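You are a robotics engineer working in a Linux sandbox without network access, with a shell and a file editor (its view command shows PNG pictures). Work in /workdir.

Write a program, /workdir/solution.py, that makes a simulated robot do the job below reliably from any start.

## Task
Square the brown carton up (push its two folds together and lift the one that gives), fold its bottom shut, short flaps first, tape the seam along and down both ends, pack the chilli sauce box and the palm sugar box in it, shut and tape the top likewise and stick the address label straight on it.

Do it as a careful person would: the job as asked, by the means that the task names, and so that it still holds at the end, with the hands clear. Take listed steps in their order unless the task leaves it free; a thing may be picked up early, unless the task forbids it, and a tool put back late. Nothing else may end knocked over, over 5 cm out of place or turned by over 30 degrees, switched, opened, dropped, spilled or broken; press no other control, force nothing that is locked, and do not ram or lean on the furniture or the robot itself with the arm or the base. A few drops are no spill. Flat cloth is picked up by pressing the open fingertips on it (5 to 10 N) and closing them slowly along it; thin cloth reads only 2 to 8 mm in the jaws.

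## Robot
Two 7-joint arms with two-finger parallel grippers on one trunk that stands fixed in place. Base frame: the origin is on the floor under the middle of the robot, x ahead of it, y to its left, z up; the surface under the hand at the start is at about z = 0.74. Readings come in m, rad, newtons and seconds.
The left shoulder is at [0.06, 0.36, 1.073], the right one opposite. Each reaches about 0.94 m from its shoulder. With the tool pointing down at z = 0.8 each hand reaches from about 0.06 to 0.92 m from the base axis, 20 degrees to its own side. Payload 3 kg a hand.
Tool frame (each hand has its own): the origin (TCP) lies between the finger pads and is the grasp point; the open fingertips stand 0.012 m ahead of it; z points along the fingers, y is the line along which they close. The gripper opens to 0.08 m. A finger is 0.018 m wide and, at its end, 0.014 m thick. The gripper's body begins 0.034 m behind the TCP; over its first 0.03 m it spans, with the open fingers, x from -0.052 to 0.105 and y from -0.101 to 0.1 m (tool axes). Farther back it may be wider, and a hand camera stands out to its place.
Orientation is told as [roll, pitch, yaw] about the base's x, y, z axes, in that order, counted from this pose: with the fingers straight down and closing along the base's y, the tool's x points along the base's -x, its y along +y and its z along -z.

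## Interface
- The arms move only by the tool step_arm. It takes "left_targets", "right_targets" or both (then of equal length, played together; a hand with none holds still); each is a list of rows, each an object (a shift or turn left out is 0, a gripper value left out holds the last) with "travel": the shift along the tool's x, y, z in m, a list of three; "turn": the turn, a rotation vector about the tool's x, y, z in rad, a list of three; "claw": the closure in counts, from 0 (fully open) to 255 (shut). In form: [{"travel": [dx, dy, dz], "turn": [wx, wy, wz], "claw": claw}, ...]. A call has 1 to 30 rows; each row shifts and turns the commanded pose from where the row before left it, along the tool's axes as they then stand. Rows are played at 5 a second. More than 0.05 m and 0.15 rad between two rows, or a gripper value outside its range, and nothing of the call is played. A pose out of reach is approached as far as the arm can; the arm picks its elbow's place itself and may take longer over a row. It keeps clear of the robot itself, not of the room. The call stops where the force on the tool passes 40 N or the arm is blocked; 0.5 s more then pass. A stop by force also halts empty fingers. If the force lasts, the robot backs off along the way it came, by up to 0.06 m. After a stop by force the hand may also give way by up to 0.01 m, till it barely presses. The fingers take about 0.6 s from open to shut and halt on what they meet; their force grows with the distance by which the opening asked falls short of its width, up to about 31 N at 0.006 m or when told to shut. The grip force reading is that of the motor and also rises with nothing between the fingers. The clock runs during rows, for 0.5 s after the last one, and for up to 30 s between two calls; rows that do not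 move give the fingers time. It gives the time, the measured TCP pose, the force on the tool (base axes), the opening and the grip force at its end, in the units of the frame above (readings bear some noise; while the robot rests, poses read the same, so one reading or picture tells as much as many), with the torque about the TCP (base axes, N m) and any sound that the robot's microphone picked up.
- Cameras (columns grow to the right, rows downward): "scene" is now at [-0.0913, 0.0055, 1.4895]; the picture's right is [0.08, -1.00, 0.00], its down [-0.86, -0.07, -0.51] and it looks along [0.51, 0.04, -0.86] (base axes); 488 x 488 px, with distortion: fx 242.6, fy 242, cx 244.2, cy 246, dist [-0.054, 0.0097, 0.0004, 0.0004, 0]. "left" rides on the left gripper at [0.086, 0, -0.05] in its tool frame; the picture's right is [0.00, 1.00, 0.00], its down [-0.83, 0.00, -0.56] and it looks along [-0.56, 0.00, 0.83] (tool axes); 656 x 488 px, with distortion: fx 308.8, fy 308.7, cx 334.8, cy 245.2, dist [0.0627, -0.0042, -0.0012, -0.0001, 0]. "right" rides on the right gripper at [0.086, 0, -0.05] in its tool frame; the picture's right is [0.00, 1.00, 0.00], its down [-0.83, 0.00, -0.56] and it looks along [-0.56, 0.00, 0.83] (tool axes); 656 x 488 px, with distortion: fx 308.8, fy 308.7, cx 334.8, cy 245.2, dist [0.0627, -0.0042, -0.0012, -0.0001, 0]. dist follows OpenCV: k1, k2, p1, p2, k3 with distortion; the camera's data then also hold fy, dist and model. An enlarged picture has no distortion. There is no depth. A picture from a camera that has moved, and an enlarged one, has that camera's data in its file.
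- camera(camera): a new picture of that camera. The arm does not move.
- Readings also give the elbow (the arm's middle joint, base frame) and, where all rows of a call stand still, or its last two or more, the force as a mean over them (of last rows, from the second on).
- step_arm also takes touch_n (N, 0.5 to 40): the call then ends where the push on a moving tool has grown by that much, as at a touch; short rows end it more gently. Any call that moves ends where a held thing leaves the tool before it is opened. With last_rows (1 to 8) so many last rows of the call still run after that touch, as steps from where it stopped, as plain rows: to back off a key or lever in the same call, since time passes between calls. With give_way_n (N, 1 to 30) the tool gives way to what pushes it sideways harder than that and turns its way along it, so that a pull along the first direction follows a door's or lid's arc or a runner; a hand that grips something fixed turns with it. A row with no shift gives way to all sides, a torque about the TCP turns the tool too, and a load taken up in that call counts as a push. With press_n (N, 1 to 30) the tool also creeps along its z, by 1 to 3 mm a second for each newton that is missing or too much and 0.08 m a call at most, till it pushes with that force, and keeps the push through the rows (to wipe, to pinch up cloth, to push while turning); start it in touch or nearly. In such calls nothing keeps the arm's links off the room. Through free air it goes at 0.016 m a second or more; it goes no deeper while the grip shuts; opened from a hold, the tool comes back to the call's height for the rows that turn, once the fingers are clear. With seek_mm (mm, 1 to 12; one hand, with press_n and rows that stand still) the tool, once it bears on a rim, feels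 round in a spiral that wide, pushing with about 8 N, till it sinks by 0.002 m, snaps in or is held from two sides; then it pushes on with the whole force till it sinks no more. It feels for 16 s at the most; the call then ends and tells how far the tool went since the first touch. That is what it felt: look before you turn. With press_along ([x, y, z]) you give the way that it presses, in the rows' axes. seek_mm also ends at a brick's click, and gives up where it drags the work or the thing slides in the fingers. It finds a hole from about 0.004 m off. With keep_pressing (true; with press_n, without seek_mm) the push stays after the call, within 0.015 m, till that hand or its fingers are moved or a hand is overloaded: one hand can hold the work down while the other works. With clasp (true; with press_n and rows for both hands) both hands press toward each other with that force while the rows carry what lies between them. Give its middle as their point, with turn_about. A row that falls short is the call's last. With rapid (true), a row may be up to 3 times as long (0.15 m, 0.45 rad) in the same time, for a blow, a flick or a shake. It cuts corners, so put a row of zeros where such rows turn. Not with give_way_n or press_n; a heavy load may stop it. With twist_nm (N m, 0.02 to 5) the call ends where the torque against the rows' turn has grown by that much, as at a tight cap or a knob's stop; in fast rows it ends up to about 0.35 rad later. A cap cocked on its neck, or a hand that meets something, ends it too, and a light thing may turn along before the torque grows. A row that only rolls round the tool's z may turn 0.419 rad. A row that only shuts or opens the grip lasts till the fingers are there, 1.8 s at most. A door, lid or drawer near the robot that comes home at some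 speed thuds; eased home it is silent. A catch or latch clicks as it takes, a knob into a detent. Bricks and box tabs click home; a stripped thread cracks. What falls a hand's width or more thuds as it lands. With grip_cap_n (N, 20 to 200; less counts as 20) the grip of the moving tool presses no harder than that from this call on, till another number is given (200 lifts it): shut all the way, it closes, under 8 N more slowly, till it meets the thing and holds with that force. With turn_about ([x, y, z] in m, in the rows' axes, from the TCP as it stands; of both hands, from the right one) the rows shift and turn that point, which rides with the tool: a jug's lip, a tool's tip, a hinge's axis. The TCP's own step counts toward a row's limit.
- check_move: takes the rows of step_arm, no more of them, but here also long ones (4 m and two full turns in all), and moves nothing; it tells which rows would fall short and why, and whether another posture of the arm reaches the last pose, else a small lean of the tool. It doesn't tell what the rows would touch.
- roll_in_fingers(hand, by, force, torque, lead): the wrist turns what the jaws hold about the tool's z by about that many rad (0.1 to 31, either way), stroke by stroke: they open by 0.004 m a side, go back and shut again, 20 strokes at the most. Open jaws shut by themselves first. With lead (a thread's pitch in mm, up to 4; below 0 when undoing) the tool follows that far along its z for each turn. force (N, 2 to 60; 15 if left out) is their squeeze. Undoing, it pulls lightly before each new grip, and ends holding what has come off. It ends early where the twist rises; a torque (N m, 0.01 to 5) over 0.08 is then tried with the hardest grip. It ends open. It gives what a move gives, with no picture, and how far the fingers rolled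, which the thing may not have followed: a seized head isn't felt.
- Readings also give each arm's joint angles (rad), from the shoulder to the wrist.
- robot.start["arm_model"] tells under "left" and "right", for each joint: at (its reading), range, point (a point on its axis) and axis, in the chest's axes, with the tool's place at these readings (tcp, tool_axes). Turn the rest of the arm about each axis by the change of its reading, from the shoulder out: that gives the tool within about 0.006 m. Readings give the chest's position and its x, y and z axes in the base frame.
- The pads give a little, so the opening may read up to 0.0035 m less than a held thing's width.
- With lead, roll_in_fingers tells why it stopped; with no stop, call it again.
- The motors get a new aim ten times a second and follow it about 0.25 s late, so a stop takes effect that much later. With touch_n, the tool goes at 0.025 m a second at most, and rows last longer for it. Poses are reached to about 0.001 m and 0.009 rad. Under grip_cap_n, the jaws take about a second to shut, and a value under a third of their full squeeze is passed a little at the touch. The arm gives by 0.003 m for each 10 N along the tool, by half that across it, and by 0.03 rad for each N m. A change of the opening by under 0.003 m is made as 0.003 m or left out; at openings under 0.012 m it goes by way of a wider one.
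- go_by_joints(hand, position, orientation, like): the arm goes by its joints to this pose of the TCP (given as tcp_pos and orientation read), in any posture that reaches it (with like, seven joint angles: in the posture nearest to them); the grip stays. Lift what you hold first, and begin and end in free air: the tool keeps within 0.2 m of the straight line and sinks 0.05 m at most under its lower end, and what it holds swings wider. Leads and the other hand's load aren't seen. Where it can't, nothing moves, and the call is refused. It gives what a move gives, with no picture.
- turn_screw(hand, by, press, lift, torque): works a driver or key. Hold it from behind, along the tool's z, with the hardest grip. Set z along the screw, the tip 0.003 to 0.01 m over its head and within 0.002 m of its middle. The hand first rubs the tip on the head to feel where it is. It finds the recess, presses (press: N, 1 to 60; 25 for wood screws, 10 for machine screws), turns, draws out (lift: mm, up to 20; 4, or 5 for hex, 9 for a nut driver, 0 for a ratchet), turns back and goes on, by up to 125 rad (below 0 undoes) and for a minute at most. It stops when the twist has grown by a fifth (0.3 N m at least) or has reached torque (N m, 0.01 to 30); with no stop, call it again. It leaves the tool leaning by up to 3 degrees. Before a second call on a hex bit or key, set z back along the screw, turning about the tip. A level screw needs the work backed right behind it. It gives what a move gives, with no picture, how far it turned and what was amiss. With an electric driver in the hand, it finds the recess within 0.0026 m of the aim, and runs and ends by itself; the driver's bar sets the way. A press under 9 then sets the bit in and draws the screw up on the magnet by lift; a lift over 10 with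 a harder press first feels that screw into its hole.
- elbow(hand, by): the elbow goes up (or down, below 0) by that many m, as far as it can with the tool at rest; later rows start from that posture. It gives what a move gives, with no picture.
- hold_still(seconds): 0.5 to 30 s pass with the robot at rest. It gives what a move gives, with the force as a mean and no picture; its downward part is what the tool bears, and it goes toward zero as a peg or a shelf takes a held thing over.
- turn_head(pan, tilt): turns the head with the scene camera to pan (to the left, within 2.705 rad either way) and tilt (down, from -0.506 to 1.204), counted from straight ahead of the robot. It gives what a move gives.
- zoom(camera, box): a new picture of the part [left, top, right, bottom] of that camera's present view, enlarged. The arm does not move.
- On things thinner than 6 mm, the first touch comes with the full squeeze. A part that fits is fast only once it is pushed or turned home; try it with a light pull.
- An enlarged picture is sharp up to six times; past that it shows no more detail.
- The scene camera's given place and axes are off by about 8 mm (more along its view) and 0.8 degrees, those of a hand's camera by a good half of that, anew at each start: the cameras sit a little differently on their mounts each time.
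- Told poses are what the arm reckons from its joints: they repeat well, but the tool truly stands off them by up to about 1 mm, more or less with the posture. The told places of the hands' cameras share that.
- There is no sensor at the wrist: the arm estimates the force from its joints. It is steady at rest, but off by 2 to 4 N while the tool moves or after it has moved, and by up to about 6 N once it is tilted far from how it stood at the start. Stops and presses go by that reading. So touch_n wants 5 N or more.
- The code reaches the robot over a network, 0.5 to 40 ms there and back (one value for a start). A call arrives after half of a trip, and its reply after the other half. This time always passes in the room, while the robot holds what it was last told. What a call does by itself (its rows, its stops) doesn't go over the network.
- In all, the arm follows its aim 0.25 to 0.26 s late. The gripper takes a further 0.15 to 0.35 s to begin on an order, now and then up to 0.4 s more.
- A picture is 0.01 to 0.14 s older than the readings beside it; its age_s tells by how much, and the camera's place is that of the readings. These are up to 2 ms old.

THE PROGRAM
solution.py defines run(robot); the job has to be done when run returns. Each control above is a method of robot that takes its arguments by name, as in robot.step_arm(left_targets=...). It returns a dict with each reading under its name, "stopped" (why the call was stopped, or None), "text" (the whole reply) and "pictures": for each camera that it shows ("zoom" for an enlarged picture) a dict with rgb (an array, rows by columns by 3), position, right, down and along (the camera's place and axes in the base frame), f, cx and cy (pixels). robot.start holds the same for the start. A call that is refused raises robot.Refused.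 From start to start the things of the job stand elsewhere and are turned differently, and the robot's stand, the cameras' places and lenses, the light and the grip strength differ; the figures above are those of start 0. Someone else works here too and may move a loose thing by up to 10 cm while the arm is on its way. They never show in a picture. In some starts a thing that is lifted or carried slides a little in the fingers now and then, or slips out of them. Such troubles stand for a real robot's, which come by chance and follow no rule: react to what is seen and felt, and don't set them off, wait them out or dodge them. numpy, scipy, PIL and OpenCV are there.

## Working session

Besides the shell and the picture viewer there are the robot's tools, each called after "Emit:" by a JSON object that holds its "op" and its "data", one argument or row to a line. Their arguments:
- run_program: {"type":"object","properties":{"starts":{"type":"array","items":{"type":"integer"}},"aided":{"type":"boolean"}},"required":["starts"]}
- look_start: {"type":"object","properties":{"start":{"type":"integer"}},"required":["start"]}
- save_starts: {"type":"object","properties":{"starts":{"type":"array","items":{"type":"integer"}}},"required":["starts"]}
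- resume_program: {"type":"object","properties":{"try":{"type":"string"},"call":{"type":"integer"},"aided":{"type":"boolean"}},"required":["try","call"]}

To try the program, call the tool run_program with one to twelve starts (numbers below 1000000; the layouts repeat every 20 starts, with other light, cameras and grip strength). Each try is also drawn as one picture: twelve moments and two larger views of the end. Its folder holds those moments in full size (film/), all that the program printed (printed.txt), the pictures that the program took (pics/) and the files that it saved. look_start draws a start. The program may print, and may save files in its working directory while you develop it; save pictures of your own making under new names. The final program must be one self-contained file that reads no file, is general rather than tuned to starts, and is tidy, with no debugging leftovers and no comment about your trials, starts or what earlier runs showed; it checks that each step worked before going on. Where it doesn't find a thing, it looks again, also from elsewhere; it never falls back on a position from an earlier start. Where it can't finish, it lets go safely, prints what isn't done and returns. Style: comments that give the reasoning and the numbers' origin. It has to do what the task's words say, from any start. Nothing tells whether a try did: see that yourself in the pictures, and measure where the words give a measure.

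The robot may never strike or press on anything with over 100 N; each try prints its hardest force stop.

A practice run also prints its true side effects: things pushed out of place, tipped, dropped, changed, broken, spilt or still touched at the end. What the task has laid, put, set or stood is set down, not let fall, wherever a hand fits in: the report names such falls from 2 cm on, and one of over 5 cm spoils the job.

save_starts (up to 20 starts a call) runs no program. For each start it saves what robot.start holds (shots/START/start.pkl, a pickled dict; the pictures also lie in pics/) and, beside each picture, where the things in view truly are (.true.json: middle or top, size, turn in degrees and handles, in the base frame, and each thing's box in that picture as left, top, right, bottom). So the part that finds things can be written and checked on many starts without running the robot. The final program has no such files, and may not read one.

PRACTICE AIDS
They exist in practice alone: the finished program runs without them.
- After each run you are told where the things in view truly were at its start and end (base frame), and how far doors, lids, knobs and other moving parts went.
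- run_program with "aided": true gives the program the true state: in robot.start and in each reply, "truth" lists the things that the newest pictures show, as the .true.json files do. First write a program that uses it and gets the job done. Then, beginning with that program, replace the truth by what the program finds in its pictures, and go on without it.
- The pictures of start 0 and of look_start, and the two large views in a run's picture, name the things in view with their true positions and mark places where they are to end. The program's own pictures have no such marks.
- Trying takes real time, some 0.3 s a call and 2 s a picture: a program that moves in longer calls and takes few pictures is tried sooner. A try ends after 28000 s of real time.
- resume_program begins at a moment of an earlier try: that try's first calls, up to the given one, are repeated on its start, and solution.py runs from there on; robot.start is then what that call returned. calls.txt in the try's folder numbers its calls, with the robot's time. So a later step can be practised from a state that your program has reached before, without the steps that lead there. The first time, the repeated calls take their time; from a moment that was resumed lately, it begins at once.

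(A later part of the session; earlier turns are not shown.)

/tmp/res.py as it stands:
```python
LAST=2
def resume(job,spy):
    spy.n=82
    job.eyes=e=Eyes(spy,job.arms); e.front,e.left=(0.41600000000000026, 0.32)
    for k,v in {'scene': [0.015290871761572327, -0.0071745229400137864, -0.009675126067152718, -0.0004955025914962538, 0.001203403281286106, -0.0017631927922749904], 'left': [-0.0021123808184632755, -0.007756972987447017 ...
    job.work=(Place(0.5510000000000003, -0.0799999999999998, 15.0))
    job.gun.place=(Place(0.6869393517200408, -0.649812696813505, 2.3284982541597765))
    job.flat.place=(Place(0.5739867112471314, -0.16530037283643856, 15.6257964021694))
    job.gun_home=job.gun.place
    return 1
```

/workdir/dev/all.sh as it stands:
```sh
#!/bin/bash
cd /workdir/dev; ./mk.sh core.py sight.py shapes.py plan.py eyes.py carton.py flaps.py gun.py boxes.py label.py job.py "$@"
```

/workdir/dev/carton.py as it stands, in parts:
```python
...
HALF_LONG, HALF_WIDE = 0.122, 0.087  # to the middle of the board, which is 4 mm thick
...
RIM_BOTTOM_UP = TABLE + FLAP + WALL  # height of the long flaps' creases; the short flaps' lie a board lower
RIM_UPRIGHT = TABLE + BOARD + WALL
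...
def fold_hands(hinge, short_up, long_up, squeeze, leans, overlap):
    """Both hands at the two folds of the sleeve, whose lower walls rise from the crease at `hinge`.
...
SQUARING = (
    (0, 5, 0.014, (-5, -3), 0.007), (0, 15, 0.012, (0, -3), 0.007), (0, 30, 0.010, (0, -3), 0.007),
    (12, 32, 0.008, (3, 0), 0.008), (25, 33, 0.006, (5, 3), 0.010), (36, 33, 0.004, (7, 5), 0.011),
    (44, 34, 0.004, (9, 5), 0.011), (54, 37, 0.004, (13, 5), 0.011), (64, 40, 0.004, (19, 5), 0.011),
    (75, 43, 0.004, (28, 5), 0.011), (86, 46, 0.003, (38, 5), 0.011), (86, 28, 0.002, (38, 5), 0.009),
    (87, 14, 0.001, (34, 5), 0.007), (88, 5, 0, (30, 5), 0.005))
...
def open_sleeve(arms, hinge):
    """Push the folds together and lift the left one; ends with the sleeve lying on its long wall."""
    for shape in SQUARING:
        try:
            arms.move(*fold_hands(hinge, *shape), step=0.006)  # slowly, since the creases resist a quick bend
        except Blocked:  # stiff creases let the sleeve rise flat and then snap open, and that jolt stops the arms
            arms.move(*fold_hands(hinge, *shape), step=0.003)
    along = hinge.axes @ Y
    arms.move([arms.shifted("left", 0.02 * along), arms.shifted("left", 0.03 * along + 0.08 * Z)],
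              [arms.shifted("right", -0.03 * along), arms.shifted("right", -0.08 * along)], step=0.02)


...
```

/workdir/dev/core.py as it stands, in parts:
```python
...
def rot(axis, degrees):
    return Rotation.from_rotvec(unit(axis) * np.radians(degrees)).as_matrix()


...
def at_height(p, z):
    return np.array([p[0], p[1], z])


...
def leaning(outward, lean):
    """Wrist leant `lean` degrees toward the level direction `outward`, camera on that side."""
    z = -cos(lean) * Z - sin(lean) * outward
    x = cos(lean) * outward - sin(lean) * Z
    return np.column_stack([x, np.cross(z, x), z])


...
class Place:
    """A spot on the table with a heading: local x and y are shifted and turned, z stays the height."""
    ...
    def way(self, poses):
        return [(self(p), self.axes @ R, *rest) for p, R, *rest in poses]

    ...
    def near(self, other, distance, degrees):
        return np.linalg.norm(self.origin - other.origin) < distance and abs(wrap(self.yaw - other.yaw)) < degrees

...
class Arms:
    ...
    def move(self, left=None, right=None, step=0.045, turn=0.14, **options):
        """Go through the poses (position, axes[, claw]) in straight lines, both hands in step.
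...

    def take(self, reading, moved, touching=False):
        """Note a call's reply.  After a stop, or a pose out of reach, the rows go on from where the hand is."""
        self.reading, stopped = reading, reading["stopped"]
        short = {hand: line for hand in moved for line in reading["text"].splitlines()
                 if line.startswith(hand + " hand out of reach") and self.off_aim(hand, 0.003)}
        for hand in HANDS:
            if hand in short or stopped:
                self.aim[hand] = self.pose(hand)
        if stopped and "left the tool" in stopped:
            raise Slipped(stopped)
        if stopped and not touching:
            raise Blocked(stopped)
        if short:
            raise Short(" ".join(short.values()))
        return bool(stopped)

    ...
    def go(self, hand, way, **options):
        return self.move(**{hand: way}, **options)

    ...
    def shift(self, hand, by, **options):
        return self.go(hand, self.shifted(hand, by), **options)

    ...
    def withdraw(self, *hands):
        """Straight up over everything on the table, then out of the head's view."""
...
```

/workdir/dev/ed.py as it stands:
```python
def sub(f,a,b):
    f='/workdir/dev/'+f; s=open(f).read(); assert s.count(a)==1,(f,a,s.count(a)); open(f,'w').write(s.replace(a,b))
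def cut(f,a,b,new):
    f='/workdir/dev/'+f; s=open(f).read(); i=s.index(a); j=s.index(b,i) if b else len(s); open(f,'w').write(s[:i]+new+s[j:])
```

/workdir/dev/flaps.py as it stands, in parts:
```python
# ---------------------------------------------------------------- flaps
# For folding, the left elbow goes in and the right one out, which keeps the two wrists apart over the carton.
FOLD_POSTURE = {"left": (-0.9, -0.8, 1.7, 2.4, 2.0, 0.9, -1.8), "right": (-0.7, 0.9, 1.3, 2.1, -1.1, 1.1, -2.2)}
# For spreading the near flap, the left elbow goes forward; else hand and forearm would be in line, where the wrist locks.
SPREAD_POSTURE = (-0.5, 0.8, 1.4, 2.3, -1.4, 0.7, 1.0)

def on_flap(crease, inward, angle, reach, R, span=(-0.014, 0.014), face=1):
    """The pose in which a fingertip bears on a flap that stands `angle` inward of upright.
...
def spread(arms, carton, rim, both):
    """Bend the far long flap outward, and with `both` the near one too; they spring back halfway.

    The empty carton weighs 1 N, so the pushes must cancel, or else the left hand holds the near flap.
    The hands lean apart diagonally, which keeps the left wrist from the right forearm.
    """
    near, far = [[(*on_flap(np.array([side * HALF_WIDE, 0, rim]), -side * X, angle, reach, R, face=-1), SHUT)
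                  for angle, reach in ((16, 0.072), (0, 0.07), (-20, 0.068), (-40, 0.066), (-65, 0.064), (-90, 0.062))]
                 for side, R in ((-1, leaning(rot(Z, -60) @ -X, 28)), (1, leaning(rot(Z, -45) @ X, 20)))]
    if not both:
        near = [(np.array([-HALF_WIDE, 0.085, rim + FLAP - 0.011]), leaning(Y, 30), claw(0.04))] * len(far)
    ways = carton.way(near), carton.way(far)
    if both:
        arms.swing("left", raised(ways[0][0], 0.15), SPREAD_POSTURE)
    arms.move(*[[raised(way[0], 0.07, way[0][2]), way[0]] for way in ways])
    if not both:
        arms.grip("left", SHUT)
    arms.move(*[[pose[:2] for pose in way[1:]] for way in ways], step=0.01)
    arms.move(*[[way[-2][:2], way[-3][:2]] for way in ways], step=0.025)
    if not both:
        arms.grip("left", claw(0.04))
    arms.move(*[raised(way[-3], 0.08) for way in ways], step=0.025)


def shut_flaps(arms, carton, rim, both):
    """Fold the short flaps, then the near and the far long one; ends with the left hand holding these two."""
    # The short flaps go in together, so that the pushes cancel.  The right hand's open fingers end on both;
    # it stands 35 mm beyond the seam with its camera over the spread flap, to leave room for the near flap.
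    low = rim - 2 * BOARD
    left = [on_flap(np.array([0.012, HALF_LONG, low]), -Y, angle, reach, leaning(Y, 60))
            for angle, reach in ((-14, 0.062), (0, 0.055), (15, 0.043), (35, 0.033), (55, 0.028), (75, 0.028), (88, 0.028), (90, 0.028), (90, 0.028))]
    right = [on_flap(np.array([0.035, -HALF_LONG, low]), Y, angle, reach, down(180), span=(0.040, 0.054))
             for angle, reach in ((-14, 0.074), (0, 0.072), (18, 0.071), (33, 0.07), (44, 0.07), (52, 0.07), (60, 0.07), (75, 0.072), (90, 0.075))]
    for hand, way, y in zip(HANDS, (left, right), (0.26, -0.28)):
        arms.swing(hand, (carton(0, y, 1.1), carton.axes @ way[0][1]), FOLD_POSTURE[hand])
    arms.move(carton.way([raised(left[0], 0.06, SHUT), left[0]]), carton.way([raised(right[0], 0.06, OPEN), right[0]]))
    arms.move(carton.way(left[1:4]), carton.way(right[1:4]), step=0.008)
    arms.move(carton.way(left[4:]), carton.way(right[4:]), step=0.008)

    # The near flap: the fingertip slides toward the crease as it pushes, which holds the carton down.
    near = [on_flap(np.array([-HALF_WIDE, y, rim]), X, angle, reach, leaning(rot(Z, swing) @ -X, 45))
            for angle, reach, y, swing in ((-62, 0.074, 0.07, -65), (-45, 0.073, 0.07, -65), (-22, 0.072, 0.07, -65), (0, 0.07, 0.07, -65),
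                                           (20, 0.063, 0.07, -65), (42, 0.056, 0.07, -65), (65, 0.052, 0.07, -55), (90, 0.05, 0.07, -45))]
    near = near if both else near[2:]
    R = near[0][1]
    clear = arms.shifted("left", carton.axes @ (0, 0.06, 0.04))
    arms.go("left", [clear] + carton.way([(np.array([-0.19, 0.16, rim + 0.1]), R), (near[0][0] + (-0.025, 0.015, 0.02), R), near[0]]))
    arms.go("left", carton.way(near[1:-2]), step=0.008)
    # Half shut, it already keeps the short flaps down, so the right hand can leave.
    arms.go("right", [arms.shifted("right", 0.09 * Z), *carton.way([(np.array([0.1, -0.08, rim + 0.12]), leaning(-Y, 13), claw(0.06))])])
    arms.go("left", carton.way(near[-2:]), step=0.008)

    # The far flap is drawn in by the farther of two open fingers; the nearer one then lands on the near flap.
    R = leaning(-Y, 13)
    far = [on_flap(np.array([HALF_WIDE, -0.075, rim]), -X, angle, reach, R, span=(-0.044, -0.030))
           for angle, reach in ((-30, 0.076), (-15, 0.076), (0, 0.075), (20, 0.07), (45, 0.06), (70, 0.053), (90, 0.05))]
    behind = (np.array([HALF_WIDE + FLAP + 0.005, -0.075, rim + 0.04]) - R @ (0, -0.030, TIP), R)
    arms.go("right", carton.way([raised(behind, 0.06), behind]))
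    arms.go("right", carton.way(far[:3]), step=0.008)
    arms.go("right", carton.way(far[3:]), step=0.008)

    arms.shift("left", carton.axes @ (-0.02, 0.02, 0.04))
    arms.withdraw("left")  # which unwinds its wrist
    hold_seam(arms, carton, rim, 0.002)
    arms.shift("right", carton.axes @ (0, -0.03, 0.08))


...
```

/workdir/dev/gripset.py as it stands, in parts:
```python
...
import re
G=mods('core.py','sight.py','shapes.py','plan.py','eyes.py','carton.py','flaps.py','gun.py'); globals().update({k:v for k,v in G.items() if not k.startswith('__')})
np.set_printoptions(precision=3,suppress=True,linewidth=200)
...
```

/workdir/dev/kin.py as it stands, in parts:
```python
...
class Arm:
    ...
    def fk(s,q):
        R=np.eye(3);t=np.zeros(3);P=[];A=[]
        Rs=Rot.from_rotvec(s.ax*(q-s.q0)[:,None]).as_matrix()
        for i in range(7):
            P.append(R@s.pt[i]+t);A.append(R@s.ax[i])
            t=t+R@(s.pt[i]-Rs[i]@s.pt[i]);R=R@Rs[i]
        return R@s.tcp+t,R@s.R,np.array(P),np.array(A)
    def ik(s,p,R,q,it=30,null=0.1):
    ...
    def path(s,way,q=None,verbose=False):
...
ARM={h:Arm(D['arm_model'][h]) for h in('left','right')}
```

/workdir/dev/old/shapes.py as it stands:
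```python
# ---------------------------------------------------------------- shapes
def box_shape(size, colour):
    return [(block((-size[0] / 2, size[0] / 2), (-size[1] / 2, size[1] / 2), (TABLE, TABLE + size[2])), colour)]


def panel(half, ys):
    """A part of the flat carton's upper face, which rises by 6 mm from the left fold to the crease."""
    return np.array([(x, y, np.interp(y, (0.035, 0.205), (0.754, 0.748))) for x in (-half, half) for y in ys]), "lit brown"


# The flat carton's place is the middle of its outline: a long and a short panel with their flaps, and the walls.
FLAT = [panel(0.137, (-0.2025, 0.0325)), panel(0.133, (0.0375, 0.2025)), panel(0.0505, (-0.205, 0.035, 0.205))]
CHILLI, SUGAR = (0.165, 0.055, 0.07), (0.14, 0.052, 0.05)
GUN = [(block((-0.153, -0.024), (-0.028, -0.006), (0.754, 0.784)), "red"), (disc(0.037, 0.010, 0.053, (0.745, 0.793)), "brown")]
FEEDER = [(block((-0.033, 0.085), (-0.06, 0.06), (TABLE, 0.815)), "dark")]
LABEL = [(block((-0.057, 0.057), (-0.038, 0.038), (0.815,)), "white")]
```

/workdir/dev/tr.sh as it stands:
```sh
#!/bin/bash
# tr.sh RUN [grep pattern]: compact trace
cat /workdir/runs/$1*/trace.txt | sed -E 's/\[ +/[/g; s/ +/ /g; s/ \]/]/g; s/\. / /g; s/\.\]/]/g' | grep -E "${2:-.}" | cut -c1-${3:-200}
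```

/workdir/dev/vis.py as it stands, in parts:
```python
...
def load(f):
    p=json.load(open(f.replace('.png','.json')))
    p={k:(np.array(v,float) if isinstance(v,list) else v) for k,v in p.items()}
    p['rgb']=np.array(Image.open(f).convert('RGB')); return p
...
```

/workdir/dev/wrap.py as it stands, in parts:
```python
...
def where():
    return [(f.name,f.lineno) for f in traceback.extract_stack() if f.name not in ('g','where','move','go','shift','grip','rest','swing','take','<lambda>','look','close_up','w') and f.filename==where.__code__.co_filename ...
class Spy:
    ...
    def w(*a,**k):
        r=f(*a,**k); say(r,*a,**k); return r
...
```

View /tmp/m.png

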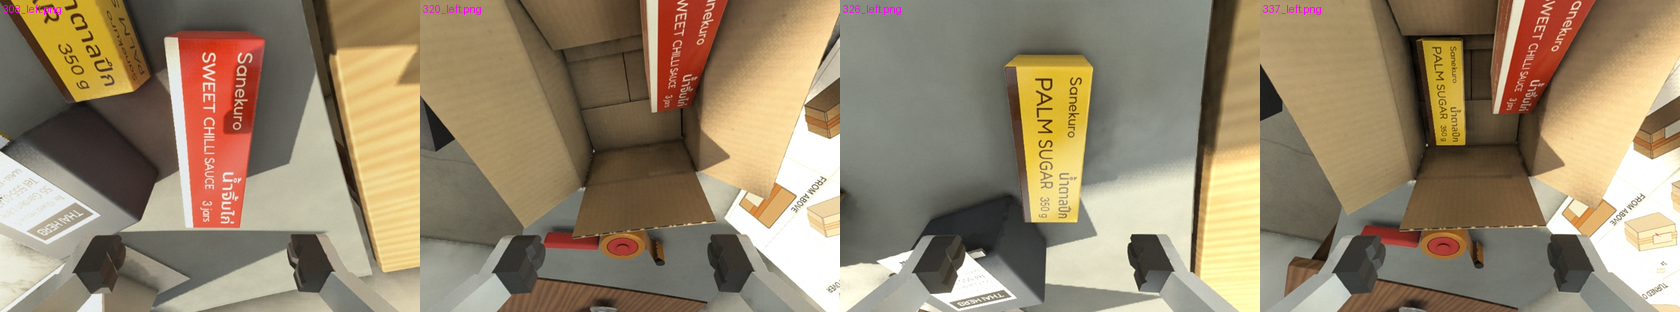

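```bash
cd /workdir/dev; for f in ../runs/09[89]*/trace.txt; do s=${f#../runs/}; echo -n "${s:9:3} "; grep 'shut_flaps' $f | grep -v go_b | grep ' l\[.* r\[' | sed -E 's/\[ +/[/g; s/ +/ /g' | awk 'NR%3!=1' | sed -E 's/.* l\[[^]]*\] F\[([^]]*)\].* r\[[^]]*\] F\[([^]]*)\].*/\1 |/; s/\.//g' | tr '\n' ' '; grep -m1 'far flap spread' $f | sed -E 's/.*deg\)//'; done; python3 - <<'E'
import pickle
T=pickle.load(open('/workdir/runs/099_start418/truth.pkl','rb'))
for k in (168,177): print(k,{n.replace('brown carton ',''):(t.get('centre'),t.get('angle',t.get('state'))) for n,t in T[k][1].items() if 'carton' in n}); 
print(list(T[177][1].values())[-1])
E
./tr.sh 099_start414 'slide_flat:77[56]|work|find carton' 215 | sed -E 's/stopped in.*/STOP/' | sed -E '/slide_flat/s/q\[[^]]*\]//g; s/w0\.[0-9]* //g' | grep -v ':775\|work'; cat res.py
```

```text
301 -3 8 12 | -3 5 1 | -4 8 11 | -2 3 1 |  err 4.1 -1.4 -0.3 skew 6.8 0.99
302 303 -0 2 13 | -1 -1 1 | -1 4 14 | 1 -2 6 |  err 4.0 -2.4 -1.0 skew 1.3 0.98
305 -3 5 15 | 1 2 3 | -2 4 10 | 2 1 5 |  err 3.0 -0.3 0.1 skew 2.3 0.98
307 1 4 11 | 3 -0 2 |  err 1.8 -1.7 0.2 skew 2.0 0.98
308 0 2 8 | -1 2 -0 | -0 6 8 | 2 -2 -1 |  err 1.1 -1.0 0.9 skew 2.3 0.99
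309 -0 6 9 | 1 1 -0 | -2 5 8 | -0 2 0 |  err 1.2 -1.2 0.2 skew 3.0 0.94
310 -5 5 12 | -2 -0 1 |  err 1.7 -2.7 0.0 skew 2.2 0.95
313 315 -4 5 13 | -2 0 2 | -4 3 11 | -1 -0 4 |  err 2.4 -2.0 0.4 skew 1.8 0.98
316 1 1 8 | 4 -2 -2 | 3 1 6 | 3 -0 0 |  err 2.2 -0.9 -0.2 skew 3.7 0.97
319 -1 7 12 | -0 2 4 | -1 8 11 | 2 2 2 |  err 2.5 -2.3 -0.1 skew 2.1 0.98
400 402 -2 1 11 | 0 -2 -0 | -2 0 8 | -0 -3 1 |  skew 2.1 0.98
403 -4 5 11 | -3 1 3 | -5 3 10 | -2 1 -0 |  err 1.6 -1.7 0.5 skew 2.5 0.97
404 -1 8 13 | 2 3 4 | 1 5 8 | 1 4 4 |  err 1.3 -1.4 0.0 skew 2.6 0.95
407 -3 3 13 | -2 0 3 | -3 4 9 | -1 0 4 |  err 2.1 -0.2 0.2 skew 3.3 0.97
410 -3 2 11 | 0 0 5 | -2 3 9 | 1 -1 2 |  err 3.3 -1.3 -0.7 skew 1.9 0.98
411 -4 7 14 | -2 5 4 | -4 6 12 | -3 3 4 |  err 1.5 0.1 0.8 skew 2.6 0.96
413 -1 5 8 | 0 -1 -1 | -2 4 8 | 0 1 0 |  err 3.0 -1.8 0.5 skew 2.7 0.98
414 -1 4 8 | 0 1 -4 | -1 6 7 | 1 2 -2 |  err 1.8 -1.7 -0.1 skew 2.8 0.97
417 -2 3 11 | -2 -2 2 | -2 1 6 | -0 -2 -0 |  err 2.1 -2.7 0.7 skew 3.7 0.99
418 -2 2 21 | -1 0 12 |  err 1.8 0.4 0.5 skew 2.1 0.99
419 0 7 11 | 3 4 -0 | 2 2 -1 | 1 2 -1 |  err -0.8 -1.0 0.3 skew 4.8 0.98
168 {'brown carton': ([0.364, -0.122, 0.876], None), 'inside': (None, None), 'left bottom flap': ([0.417, 0.018, 0.966], None), 'right bottom flap': ([0.479, -0.218, 0.966], None), 'left wall': ([0.417, 0.018, 0.876], None), 'right wall': ([0.479, -0.218, 0.876], None), 'left top flap': ([0.417, 0.018, 0.787], None), 'back bottom flap': ([0.532, -0.078, 0.97], None), 'front bottom flap': ([0.364, -0.122, 0.97], None)}
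177 {'brown carton': ([0.367, -0.121, 0.876], None), 'inside': (None, None), 'left bottom flap': ([0.42, 0.017, 0.966], None), 'right bottom flap': ([0.484, -0.218, 0.966], None), 'left wall': ([0.42, 0.017, 0.876], None), 'right wall': ([0.484, -0.218, 0.876], None), 'left top flap': ([0.42, 0.017, 0.787], None), 'front bottom flap': ([0.367, -0.121, 0.97], None), 'back bottom flap': ([0.565, -0.073, 0.958], None)}
{'name': 'brown carton back bottom flap', 'centre': [0.565, -0.073, 0.958], 'handles': [[0.599, -0.104, 0.983]], 'moves': 'turns', 'axis': [0.26, -0.96, 0.0], 'pivot': [0.536, -0.081, 0.927], 'now': -43.7, 'shut_open': [90.0, 0.0]}
# find carton (0.5633, -0.2536, -15.8 deg) err -3.4 9.9 -0.8 0.85
# find carton (0.5637, -0.2641, -15.1 deg) err -0.3 -0.1 -0.1 1.00
# find carton (0.5636, -0.2641, -15.1 deg) err -0.3 -0.1 -0.1 1.00
# find carton (0.5636, -0.2641, -15.1 deg) err -0.3 -0.1 -0.1 1.00
64 87 step make_room slide_flat:776 l[0.458 -0.073 0.764] F[1 -0 3]  r[0.549 -0.247 0.768] F[-5 -7 13]  
# find carton (0.5298, -0.2040, -2.9 deg) err 0.3 -1.1 0.1 1.00
80 107 step make_room slide_flat:776 l[0.459 -0.074 0.765] F[5 -1 6]  r[0.549 -0.25 0.768] F[-5 -11 14]  
# find carton (0.5233, -0.1949, -2.3 deg) err 0.3 -0.9 -0.3 0.99
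94 127 step make_room slide_flat:776 l[0.479 -0.085 0.765] F[-1 -1 -1]  r[0.525 -0.276 0.768] F[-3 -2 6]  STOP
# find carton (0.5224, -0.1942, -1.4 deg) err 1.4 -1.2 0.6 1.00
107 148 step make_room slide_flat:776 l[0.46 -0.074 0.765] F[1 -2 7]  r[0.549 -0.247 0.768] F[-2 -3 12]  
# find carton (0.5261, -0.1640, 14.7 deg) err -0.2 -0.9 -0.3 0.99
"""res.py RUN STEP [LAST] [extra.py] -> builds solution.py for resuming; prints the call"""
import sys,pickle,glob,re,subprocess,numpy as np
run=glob.glob('/workdir/runs/%03d_start%s'%(int(sys.argv[1].split(':')[0]),(sys.argv[1].split(':')+['*'])[1]))[0]; i=int(sys.argv[2]); last=int(sys.argv[3]) if len(sys.argv)>3 else 99
S=pickle.load(open(run+'/state%d.pkl'%i,'rb')); tr=open(run+'/trace.txt').read()
call=int(re.search(r'# STEP %d .* call (\d+)'%i,tr).group(1))
src='''LAST=%d
def resume(job,spy):
    spy.n=%d
    job.eyes=e=Eyes(spy,job.arms); e.front,e.left=%r
    for k,v in %r.items(): e.mounts[k][:]=v
'''%(last,call,tuple(map(float,S['edges'])),{k:v.tolist() for k,v in S['mounts'].items()})
for k,t in(('work','job.work'),('carton','job.carton'),('gun','job.gun.place'),('flat','job.flat.place')):
    if S[k]: src+='    %s=%s(Place%r)\n'%(t,'Sleeve'*(k=='carton'),tuple(map(float,S[k])))
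src+='    job.gun_home=job.gun.place\n'
src+='    return %d\n'%i
open('/tmp/res.py','w').write(src); subprocess.run(['/workdir/dev/all.sh','wrap.py','/tmp/res.py']+sys.argv[4:]); print(run.split('/')[-1],call)
```

```bash
cd /workdir/dev; python3 - <<'E'
from ed import *
sub('core.py','''    def take(self, reading''','''    def bend(self, step, **ways):
        """Go slowly from pose to pose, since creases resist a quick bend; one that stops the arms is tried again at half the speed."""
        for goals in zip(*ways.values()):
            try:
                self.move(**dict(zip(ways, goals)), step=step)
            except Blocked:
                self.move(**dict(zip(ways, goals)), step=step / 2)

    def take(self, reading''')
cut('carton.py','    for shape in SQUARING:','    along = hinge','''    left, right = zip(*[fold_hands(hinge, *shape) for shape in SQUARING])
    arms.bend(0.006, left=left, right=right)
''')
sub('flaps.py','(15, 0.043), (35, 0.033), (55, 0.028), (75, 0.028)','(15, 0.047), (35, 0.04), (55, 0.032), (75, 0.028)')
sub('flaps.py','''    arms.move(carton.way(left[1:4]), carton.way(right[1:4]), step=0.008)
    arms.move(carton.way(left[4:]), carton.way(right[4:]), step=0.008)
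''','''    arms.bend(0.005, left=carton.way(left[1:]), right=carton.way(right[1:]))
''')
sub('flaps.py','''    arms.go("left", [clear] + carton.way([(np.array([-0.19, 0.16, rim + 0.1]), R), (near[0][0] + (-0.025, 0.015, 0.02), R), near[0]]))
    arms.go("left", carton.way(near[1:-2]), step=0.008)
''','''    arms.go("left", [clear] + carton.way([(np.array([-0.19, 0.16, rim + 0.1]), R)]))
    arms.go("left", carton.way([(near[0][0] + (-0.025, 0.015, 0.02), R)]), step=0.02)
    arms.bend(0.008, left=carton.way(near[:-2]))
''')
sub('flaps.py','''    arms.go("left", carton.way(near[-2:]), step=0.008)
''','''    arms.bend(0.008, left=carton.way(near[-2:]))
''')
sub('flaps.py','''    arms.go("right", carton.way(far[:3]), step=0.008)
    arms.go("right", carton.way(far[3:]), step=0.008)
''','''    arms.bend(0.008, right=carton.way(far))
''')
sub('wrap.py',"('g','where','move',","('g','where','bend','move',")
E
python3 res.py 99:418 2 3
```

```text
1643 /workdir/solution.py
099_start418 177
```

Emit:
{"op": "resume_program", "data": {
  "try": "099_start418",
  "call": 177,
  "aided": true
}}

```text
start 418: the program ran to its end; ended at 321 s after 39 calls; force stops 4, the hardest at 40 N; side effects: kit carton back bottom is still touched; kit carton front bottom is still touched; picture: runs/100_start418/film.png
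truly, at the start (base frame, m): brown carton middle [0.559, -0.166, 0.742], turned -118.0 degrees; chilli sauce box middle [0.46, 0.091, 0.775], turned -13.0 degrees; brown carton inside top [0.52, -0.145, 0.828], turned -118.0 degrees; palm sugar box middle [0.57, 0.27, 0.765], turned -123.0 degrees; address label middle [0.625, 0.055, 0.815], turned -83.0 degrees; brown carton back top flap middle [0.56, -0.36, 0.752], turned to 0.0 degrees (shut 90.0, open 0.0); brown carton back wall middle [0.478, -0.315, 0.752], turned to 178.0 degrees (shut 90.0, open 0.0); brown carton front top flap middle [0.641, -0.211, 0.742], turned to 0.0 degrees (shut 90.0, open 0.0); brown carton back bottom flap middle [0.395, -0.271, 0.752], turned to 0.0 degrees (shut 90.0, open 0.0); label feeder middle [0.651, 0.059, 0.777], turned -83.0 degrees; brown carton left top flap middle [0.655, -0.178, 0.749], turned to 0.0 degrees (shut 90.0, open 0.0); brown carton left wall middle [0.576, -0.135, 0.749], turned to 2.0 degrees (shut 90.0, open 0.0); brown carton front bottom flap middle [0.476, -0.121, 0.742], turned to 0.0 degrees (shut 90.0, open 0.0); red tape gun middle [0.621, -0.54, 0.769], turned 2.0 degrees; brown carton left bottom flap middle [0.497, -0.092, 0.749], turned to 0.0 degrees (shut 90.0, open 0.0); leaflet middle [0.867, -0.207, 0.873], turned -80.0 degrees
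truly, at the end (base frame, m): brown carton middle [0.361, -0.113, 0.876], turned -78.0 degrees; chilli sauce box middle [0.701, 0.21, 0.775], turned -30.0 degrees; brown carton inside top [0.445, -0.095, 0.921], turned -78.0 degrees; palm sugar box middle [0.57, 0.27, 0.765], turned -123.0 degrees; address label middle [0.625, 0.057, 0.815], turned -84.0 degrees; brown carton left bottom flap middle [0.428, -0.02, 0.923], turned to 89.6 degrees (shut 90.0, open 0.0); brown carton left wall middle [0.42, 0.023, 0.876], turned to 88.5 degrees (shut 90.0, open 0.0); brown carton front bottom flap middle [0.403, -0.104, 0.929], turned to 87.2 degrees (shut 90.0, open 0.0); brown carton back bottom flap middle [0.489, -0.09, 0.929], turned to 86.9 degrees (shut 90.0, open 0.0); brown carton back wall middle [0.531, -0.081, 0.876], turned to 91.5 degrees (shut 90.0, open 0.0); brown carton left top flap middle [0.42, 0.023, 0.786], turned to -0.4 degrees (shut 90.0, open 0.0); brown carton right bottom flap middle [0.463, -0.173, 0.923], turned to 89.6 degrees (shut 90.0, open 0.0); brown carton front top flap middle [0.36, -0.113, 0.783], turned to -0.4 degrees (shut 90.0, open 0.0); brown carton right wall middle [0.472, -0.216, 0.876], turned to 88.5 degrees (shut 90.0, open 0.0); brown carton right top flap middle [0.471, -0.216, 0.787], turned to 0.0 degrees (shut 90.0, open 0.0); label feeder middle [0.651, 0.06, 0.777], turned -84.0 degrees
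truly, parts that move: brown carton back top flap turns from 90 (shut) to 0 (open) degrees: 0 at the start, -0.2 to 2.3 on the way, 1.9 at the end; brown carton back wall turns from 90 (shut) to 0 (open) degrees: 178 at the start, 45 to 178 on the way, 91.5 at the end; brown carton front top flap turns from 90 (shut) to 0 (open) degrees: 0 at the start, -0.9 to 2 on the way, -0.4 at the end; brown carton back bottom flap turns from 90 (shut) to 0 (open) degrees: 0 at the start, -90 to 88.6 on the way, 86.9 at the end; brown carton left top flap turns from 90 (shut) to 0 (open) degrees: 0 at the start, -0.5 to 0 on the way, -0.4 at the end; brown carton left wall turns from 90 (shut) to 0 (open) degrees: 2 at the start, 2 to 135 on the way, 88.5 at the end; brown carton front bottom flap turns from 90 (shut) to 0 (open) degrees: 0 at the start, -2.7 to 89 on the way, 87.2 at the end; brown carton left bottom flap turns from 90 (shut) to 0 (open) degrees: 0 at the start, 0 to 90.9 on the way, 89.6 at the end
SPY 178  __init__:608 None ['stops so far: 4, the hardest at 40 N']
done t=321 calls 216 real 60
```

```bash
cd /workdir/dev; ./tr.sh 100_start418 'shut_flaps|hold_seam|locate' 215 | sed -E 's/ step +//; s/w0\.[0-9]* //g; s/shut_flaps//' | sed -E '/ l\[.* r\[/s/q\[[^]]*\]//g'; python3 res.py 99:410 7 8
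```

```text
180 262 go_b :994 l[0.384 0.151 1.1] F[-1 -2 5] q[-0.2 -0.9 0.5 2.9 1.5 1.2 -1.9] 
181 266 go_b :994 r[0.529 -0.369 1.1] F[-1 -0 1] q[-1.5 1.4 2 2.2 -1.1 1.8 -2.6] 
182 268:995 l[0.423 0.053 0.988] F[-2 -1 6]  r[0.514 -0.188 1.004] F[-0 -0 2]  
183 270:996 l[0.428 0.037 0.985] F[-2 -1 5]  r[0.509 -0.172 1.006] F[-0 -4 1]  
184 271:996 l[0.432 0.024 0.977] F[-3 2 8]  r[0.504 -0.152 1.004] F[0 -6 1]  
185 272:996 l[0.436 0.012 0.967] F[-2 2 14]  r[0.5 -0.134 0.997] F[1 -3 0]  
186 274:996 l[0.437 0.008 0.956] F[-1 -0 17]  r[0.497 -0.122 0.99] F[0 -6 3]  
187 275:996 l[0.437 0.005 0.948] F[2 -1 15]  r[0.494 -0.114 0.982] F[-0 -2 4]  
188 276:996 l[0.438 0.003 0.943] F[0 0 13]  r[0.493 -0.108 0.974] F[1 -3 2]  
189 277:996 l[0.438 0.003 0.942] F[-0 -0 14]  r[0.49 -0.098 0.956] F[1 -4 4]  
190 279:996 l[0.437 0.003 0.94] F[-0 -1 6]  r[0.488 -0.091 0.937] F[1 -3 5]  
191 282:1005 l[0.228 0.004 1.027] F[0 0 3] q[0.7 -0.6 0.9 2.9 1.4 -0.1 -0.7] 
192 283:1006 l[0.275 -0.054 1.016] F[0 0 3] q[0.9 -0.2 0.5 2.7 1.1 -0.3 -0.7] 
193 284:1007 l[0.303 -0.061 0.997] F[-1 -1 3] q[1 -0.1 0.3 2.8 0.8 -0.4 -0.4] 
194 286:1007 l[0.329 -0.054 1.006] F[-1 -2 3] q[0.9 -0.1 0.2 2.8 0.6 -0.3 -0.4] 
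195 287:1007 l[0.352 -0.048 1.002] F[-6 -2 7] q[1 -0.1 0.1 2.8 0.4 -0.3 -0.2] 
196 288:1007 l[0.371 -0.043 0.992] F[-3 -1 12] q[0.9 -0 0 2.8 0.2 -0.4 -0.1] 
197 291:1009 r[0.572 -0.151 1.046] F[1 -0 1] q[-1 1.1 1.7 2 -0.9 1.3 -0.8] 
198 292:1010 l[0.386 -0.04 0.972] F[-0 -1 12] q[1 0.1 0.1 2.7 0.7 -0.5 -0.4] 
199 294:1010 l[0.393 -0.04 0.948] F[-0 -2 10] q[1.1 0.2 0.1 2.6 1 -0.6 -0.4] 
200 296:1017 r[0.617 -0.136 0.978] F[-1 -1 1] q[-0.9 1.2 1.5 1.9 -1 1.3 -0.9] 
201 298:1018 r[0.567 -0.15 1] F[0 0 1] q[-1 1.1 1.6 2.1 -1 1.3 -0.8] 
202 299:1018 r[0.551 -0.154 1.009] F[0 -1 0] q[-1.1 1.1 1.7 2.2 -1 1.3 -0.8] 
203 300:1018 r[0.532 -0.16 1.013] F[2 -3 1] q[-1.1 1.1 1.7 2.2 -1 1.3 -0.8] 
204 302:1018 r[0.509 -0.166 1.008] F[0 3 2] q[-1.2 1.1 1.8 2.3 -1 1.3 -0.8] 
205 303:1018 r[0.487 -0.171 0.988] F[3 3 3] q[-1.3 1.2 1.7 2.4 -1 1.2 -0.8] 
206 304:1018 r[0.476 -0.174 0.965] F[1 -1 7] q[-1.3 1.2 1.7 2.4 -1.1 1.2 -0.7] 
207 305:1018 r[0.474 -0.175 0.945] F[-4 -1 10] q[-1.3 1.2 1.7 2.5 -1.1 1.1 -0.7] 
208 306:1020 l[0.368 -0.025 0.985] F[0 -2 3] q[1.2 0.1 0.1 2.6 1.3 -0.5 -0.7] 
209 307 withdraw:240 l[0.368 -0.025 1.051] F[-0 -1 3] q[1.2 -0.1 0.1 2.4 1.8 -0.5 -1.3] 
210 310 go_b  withdraw:241 l[0.42 0.33 1.08] F[-1 -1 -1] q[0 -0.6 0 2.6 0 1.1 0.1] 
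211 313 hold_seam:1029 l[0.428 -0.005 0.953] F[-1 1 1] q[0.7 0 0.1 2.5 0.5 0.4 -0.9] 
212 314 hold_seam:1032 l[0.428 -0.005 0.945] F[-1 -0 6] q[0.7 0 0.1 2.5 0.5 0.3 -0.9] 
213 315:1023 r[0.483 -0.204 1.022] F[-1 -0 1] q[-1.4 1.2 1.8 2.4 -0.9 1.3 -0.8] 
216 zoom loc locate:706 scene
# locate shut carton (0.4460, -0.0964, 12.9 deg) err 0.1 0.6 0.9 skew 2.1 0.85
1643 /workdir/solution.py
099_start410 314
```

```bash
cd /workdir/dev; cat > /tmp/sp.py <<'E'
import sys; sys.path.insert(0,'/workdir/dev')
from ikset import *
A=ARM['left']
def nearway(rim,sw,lean):
    near = [on_flap(np.array([-HALF_WIDE, y, rim]), X, angle, reach, leaning(rot(Z, swing+sw) @ -X, lean))
            for angle, reach, y, swing in ((-62, 0.074, 0.07, -65), (-45, 0.073, 0.07, -65), (-22, 0.072, 0.07, -65), (0, 0.07, 0.07, -65),
                                           (20, 0.063, 0.07, -65), (42, 0.056, 0.07, -65), (65, 0.052, 0.07, -55), (90, 0.05, 0.07, -45))]
    near=near if rim<.9 else near[2:]
    return [(np.array([-0.19,0.16,rim+0.15]),near[0][1])]+near
for w in((0.435,-0.08,15),(0.5,-0.04,15),(0.6,-0.09,20),(0.46,-0.23,20),(0.56,-0.17,15)):
  for rim in(RIM_BOTTOM_UP,RIM_UPRIGHT):
    c=Place(*w); way=c.way(nearway(rim,0,45))
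    for like in (SPREAD_POSTURE,(-0.3,1.2,1.5,2.5,-1.6,1.0,1.3)):
        q,e=A.ik(*way[0],np.array(like),it=80,null=0); wv,m,out=A.path(way,q)
        print(w[:2],q,'err %.3f'%wv,'margin',m,'q6',np.array([o[1][5] for o in out]).min().round(2),'elbow',A.fk(out[-1][1])[2][3])
E
python3 /tmp/sp.py; for s in 402 403 407 413 417; do ./tr.sh 099_start$s 'spread' 250 | tail -4 | head -3 | sed -E 's/.* l(\[[^]]*\]).*w0.0000 (q\[[^]]*\]) r.*/\2/' | tr '\n' ' '; echo; done
```

```text
(0.435, -0.08) [-1.36  1.07  2.48  2.98 -1.43  0.78  1.28] err 0.000 margin [1.63 0.56 0.47 0.06 0.74 1.24 0.35] q6 0.66 elbow [0.3  0.49 1.25]
(0.435, -0.08) [-1.09  1.31  2.3   2.98 -1.58  1.11  1.3 ] err 0.000 margin [1.69 0.5  0.52 0.06 0.74 1.24 0.35] q6 0.66 elbow [0.3  0.49 1.25]
(0.435, -0.08) [-1.32  0.85  2.28  3.01 -1.85  0.64  1.62] err 0.000 margin [1.63 0.58 0.68 0.01 0.44 1.33 0.28] q6 0.75 elbow [0.34 0.48 1.19]
(0.435, -0.08) [-1.09  1.17  2.04  3.04 -1.92  0.98  1.49] err 0.000 margin [1.71 0.58 0.76 0.   0.44 1.36 0.28] q6 0.78 elbow [0.34 0.48 1.19]
(0.5, -0.04) [-1.57  1.15  2.34  3.   -1.44  0.68  1.  ] err 0.000 margin [1.33 0.54 0.55 0.04 0.7  1.07 0.48] q6 0.49 elbow [0.28 0.52 1.25]
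(0.5, -0.04) [-1.33  1.43  2.19  3.   -1.59  1.02  1.02] err 0.000 margin [1.38 0.48 0.59 0.04 0.7  1.07 0.48] q6 0.49 elbow [0.28 0.52 1.25]
(0.5, -0.04) [-1.54  0.89  2.12  3.01 -1.94  0.48  1.39] err 0.000 margin [1.33 0.57 0.75 0.03 0.39 1.08 0.41] q6 0.5 elbow [0.32 0.52 1.18]
(0.5, -0.04) [-1.38  1.22  1.92  3.04 -1.96  0.81  1.22] err 0.000 margin [1.4  0.57 0.83 0.01 0.39 1.19 0.41] q6 0.62 elbow [0.32 0.52 1.18]
(0.6, -0.09) [-1.28  0.78  2.09  2.66 -1.6   0.57  1.21] err 0.000 margin [1.61 0.81 0.79 0.38 0.79 1.06 0.48] q6 0.49 elbow [0.32 0.45 1.25]
(0.6, -0.09) [-1.04  1.19  1.98  2.67 -1.76  0.98  1.16] err 0.000 margin [1.74 0.71 0.86 0.37 0.79 1.09 0.48] q6 0.51 elbow [0.32 0.45 1.25]
(0.6, -0.09) [-1.12  0.61  1.84  2.64 -1.99  0.43  1.59] err 0.000 margin [1.8  0.6  1.07 0.37 0.5  1.16 0.41] q6 0.59 elbow [0.35 0.45 1.19]
(0.6, -0.09) [-0.99  1.13  1.74  2.7  -2.03  0.88  1.33] err 0.000 margin [1.85 0.6  1.1  0.35 0.5  1.16 0.41] q6 0.59 elbow [0.35 0.45 1.19]
(0.46, -0.23) [-0.71  0.53  2.07  2.46 -1.52  0.76  1.6 ] err 0.000 margin [2.21 0.91 0.83 0.57 0.93 1.14 0.23] q6 0.56 elbow [0.31 0.31 1.27]
(0.46, -0.23) [-0.43  0.94  1.93  2.47 -1.74  1.17  1.57] err 0.000 margin [2.42 0.82 0.92 0.57 0.89 1.4  0.25] q6 0.83 elbow [0.33 0.32 1.26]
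(0.46, -0.23) [-0.44  0.47  1.73  2.49 -1.78  0.71  1.84] err 0.000 margin [2.46 0.62 1.14 0.54 0.63 1.4  0.19] q6 0.83 elbow [0.36 0.31 1.19]
(0.46, -0.23) [-0.33  0.95  1.72  2.52 -1.94  1.12  1.72] err 0.000 margin [2.53 0.62 1.14 0.52 0.62 1.46 0.19] q6 0.88 elbow [0.36 0.31 1.19]
(0.56, -0.17) [-1.06  0.68  2.03  2.57 -1.6   0.55  1.27] err 0.000 margin [1.82 0.85 0.84 0.47 0.83 1.05 0.46] q6 0.48 elbow [0.33 0.39 1.26]
(0.56, -0.17) [-0.83  1.11  1.93  2.58 -1.78  0.96  1.22] err 0.000 margin [1.97 0.75 0.91 0.46 0.83 1.1  0.46] q6 0.53 elbow [0.33 0.39 1.25]
(0.56, -0.17) [-0.85  0.58  1.74  2.56 -1.97  0.47  1.61] err 0.000 margin [2.05 0.62 1.14 0.46 0.54 1.17 0.4 ] q6 0.59 elbow [0.36 0.38 1.19]
(0.56, -0.17) [-0.76  1.09  1.71  2.61 -2.03  0.89  1.37] err 0.000 margin [2.08 0.61 1.15 0.44 0.54 1.17 0.4 ] q6 0.59 elbow [0.36 0.38 1.19]
# locate upright with its flaps spread carton (0.5982, -0.0800, 14.7 deg) skew -0.8 0.99 # locate upright with its flaps spread carton (0.5984, -0.0800, 14.7 deg) skew -0.8 0.99 # locate upright with its flaps spread carton (0.5985, -0.0800, 14.6 deg) skew -0.8 0.99 
q[-0.5 0.6 1.4 2.2 -1.3 0.6 1] # locate upright with its flaps spread carton (0.5550, -0.0798, 14.6 deg) skew -1.4 1.00 # locate upright with its flaps spread carton (0.5562, -0.0802, 14.9 deg) skew -1.4 1.00 
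q[-0.8 0.6 1.6 2.4 -1.3 0.6 1] # locate upright with its flaps spread carton (0.4990, -0.0409, 15.0 deg) skew -1.3 0.99 # locate upright with its flaps spread carton (0.5010, -0.0404, 15.0 deg) skew -1.3 1.00 
q[-0.5 0.6 1.5 2.3 -1.3 0.6 1] # locate upright with its flaps spread carton (0.5084, -0.0909, 13.7 deg) skew -1.5 1.00 # locate upright with its flaps spread carton (0.5106, -0.0908, 13.9 deg) skew -1.6 1.00 
q[0.1 0.7 1.2 1.9 -1.3 0.8 1.2] # locate upright with its flaps spread carton (0.5031, -0.2100, 19.1 deg) skew -1.5 1.00 # locate upright with its flaps spread carton (0.5041, -0.2099, 19.6 deg) skew -1.5 1.00 
```

```bash
cd /workdir/dev; python3 - <<'E'
from ed import *
cut('flaps.py','    R = near[0][1]\n','    arms.bend(0.008, left=carton.way(near[:-2]))','''    beside = carton.way([(near[0][0] + (-0.025, 0.015, 0.02), near[0][1])])[0]
    arms.shift("left", carton.axes @ (0, 0.06, 0.04))
    arms.withdraw("left")
    arms.swing("left", (at_height(beside[0], rim + 0.16), beside[1]), NEAR_FLAP_POSTURE)
    arms.go("left", beside, step=0.02)
''')
sub('flaps.py','''# For spreading the near flap, the left elbow goes forward; else hand and forearm would be in line, where the wrist locks.
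SPREAD_POSTURE''','''# At the near flap, the left elbow goes forward; else hand and forearm would be in line, where the wrist locks.
NEAR_FLAP_POSTURE''')
sub('flaps.py','0.15), SPREAD_POSTURE)','0.15), NEAR_FLAP_POSTURE)')
sub('flaps.py','# For folding, the left elbow goes in','# For the short flaps, the left elbow goes in')
E
python3 res.py 99:410 7 8
```

```text
1644 /workdir/solution.py
099_start410 314
```

Emit:
{"op": "resume_program", "data": {
  "try": "099_start410",
  "call": 314,
  "aided": true
}}

```text
start 410: the program ran to its end; ended at 623 s after 44 calls; force stops 3, the hardest at 44 N; side effects: kit carton back top is still touched; kit carton front top is still touched; picture: runs/101_start410/film.png
truly, at the start (base frame, m): brown carton middle [0.605, -0.245, 0.742], turned -90.0 degrees; chilli sauce box middle [0.55, -0.04, 0.775], turned 2.0 degrees; brown carton inside top [0.56, -0.245, 0.828], turned -90.0 degrees; palm sugar box middle [0.616, 0.131, 0.765], turned -1.0 degrees; address label middle [0.725, 0.005, 0.815], turned -90.0 degrees; brown carton back bottom flap middle [0.511, -0.415, 0.752], turned to 0.0 degrees (shut 90.0, open 0.0); brown carton back wall middle [0.605, -0.415, 0.752], turned to 178.0 degrees (shut 90.0, open 0.0); label feeder middle [0.751, 0.005, 0.777], turned -90.0 degrees; brown carton front bottom flap middle [0.511, -0.245, 0.742], turned to 0.0 degrees (shut 90.0, open 0.0); brown carton left bottom flap middle [0.515, -0.21, 0.749], turned to 0.0 degrees (shut 90.0, open 0.0); brown carton back top flap middle [0.699, -0.415, 0.752], turned to 0.0 degrees (shut 90.0, open 0.0); brown carton left wall middle [0.605, -0.21, 0.749], turned to 2.0 degrees (shut 90.0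, open 0.0); brown carton front top flap middle [0.699, -0.245, 0.742], turned to 0.0 degrees (shut 90.0, open 0.0); brown carton left top flap middle [0.695, -0.21, 0.749], turned to 0.0 degrees (shut 90.0, open 0.0); red tape gun middle [0.624, -0.671, 0.769], turned 10.0 degrees; jar lid middle [0.665, 0.47, 0.755], turned -90.0 degrees
truly, at the end (base frame, m): brown carton middle [0.476, -0.196, 0.792], turned 104.0 degrees; chilli sauce box middle [0.615, -0.177, 0.782], turned -76.0 degrees; brown carton inside top [0.56, -0.174, 0.748], turned 104.0 degrees; palm sugar box middle [0.531, -0.198, 0.772], turned -75.0 degrees; address label middle [0.725, 0.005, 0.815], turned -90.0 degrees; brown carton right top flap middle [0.541, -0.095, 0.839], turned to 89.7 degrees (shut 90.0, open 0.0); brown carton right wall middle [0.529, -0.053, 0.792], turned to 87.8 degrees (shut 90.0, open 0.0); brown carton back top flap middle [0.6, -0.157, 0.844], turned to 89.3 degrees (shut 90.0, open 0.0); brown carton front top flap middle [0.517, -0.185, 0.843], turned to 89.5 degrees (shut 90.0, open 0.0); brown carton back wall middle [0.642, -0.147, 0.792], turned to 92.2 degrees (shut 90.0, open 0.0); brown carton front bottom flap middle [0.517, -0.185, 0.742], turned to 90.0 degrees (shut 90.0, open 0.0); brown carton left top flap middle [0.577, -0.248, 0.839], turned to 89.7 degrees (shut 90.0, open 0.0); brown carton left bottom flap middle [0.577, -0.248, 0.745], turned to 89.7 degrees (shut 90.0, open 0.0); brown carton left wall middle [0.589, -0.289, 0.792], turned to 87.8 degrees (shut 90.0, open 0.0); label feeder middle [0.751, 0.005, 0.777], turned -90.0 degrees
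truly, parts that move: brown carton back bottom flap turns from 90 (shut) to 0 (open) degrees: 0 at the start, -87.8 to 90 on the way, 90 at the end; brown carton back wall turns from 90 (shut) to 0 (open) degrees: 178 at the start, 45 to 178 on the way, 92.2 at the end; brown carton front bottom flap turns from 90 (shut) to 0 (open) degrees: 0 at the start, -2.7 to 90 on the way, 90 at the end; brown carton left bottom flap turns from 90 (shut) to 0 (open) degrees: 0 at the start, 0 to 89.7 on the way, 89.7 at the end; brown carton back top flap turns from 90 (shut) to 0 (open) degrees: 0 at the start, -87.9 to 89.3 on the way, 89.3 at the end; brown carton left wall turns from 90 (shut) to 0 (open) degrees: 2 at the start, 2 to 135 on the way, 87.8 at the end; brown carton front top flap turns from 90 (shut) to 0 (open) degrees: 0 at the start, -89.9 to 89.5 on the way, 89.5 at the end; brown carton left top flap turns from 90 (shut) to 0 (open) degrees: 0 at the start, 0 to 89.7 on the way, 89.7 at the end
SPY 315  __init__:608 None ['stops so far: 3, the hardest at 44 N']
done t=623 calls 358 real 107
```

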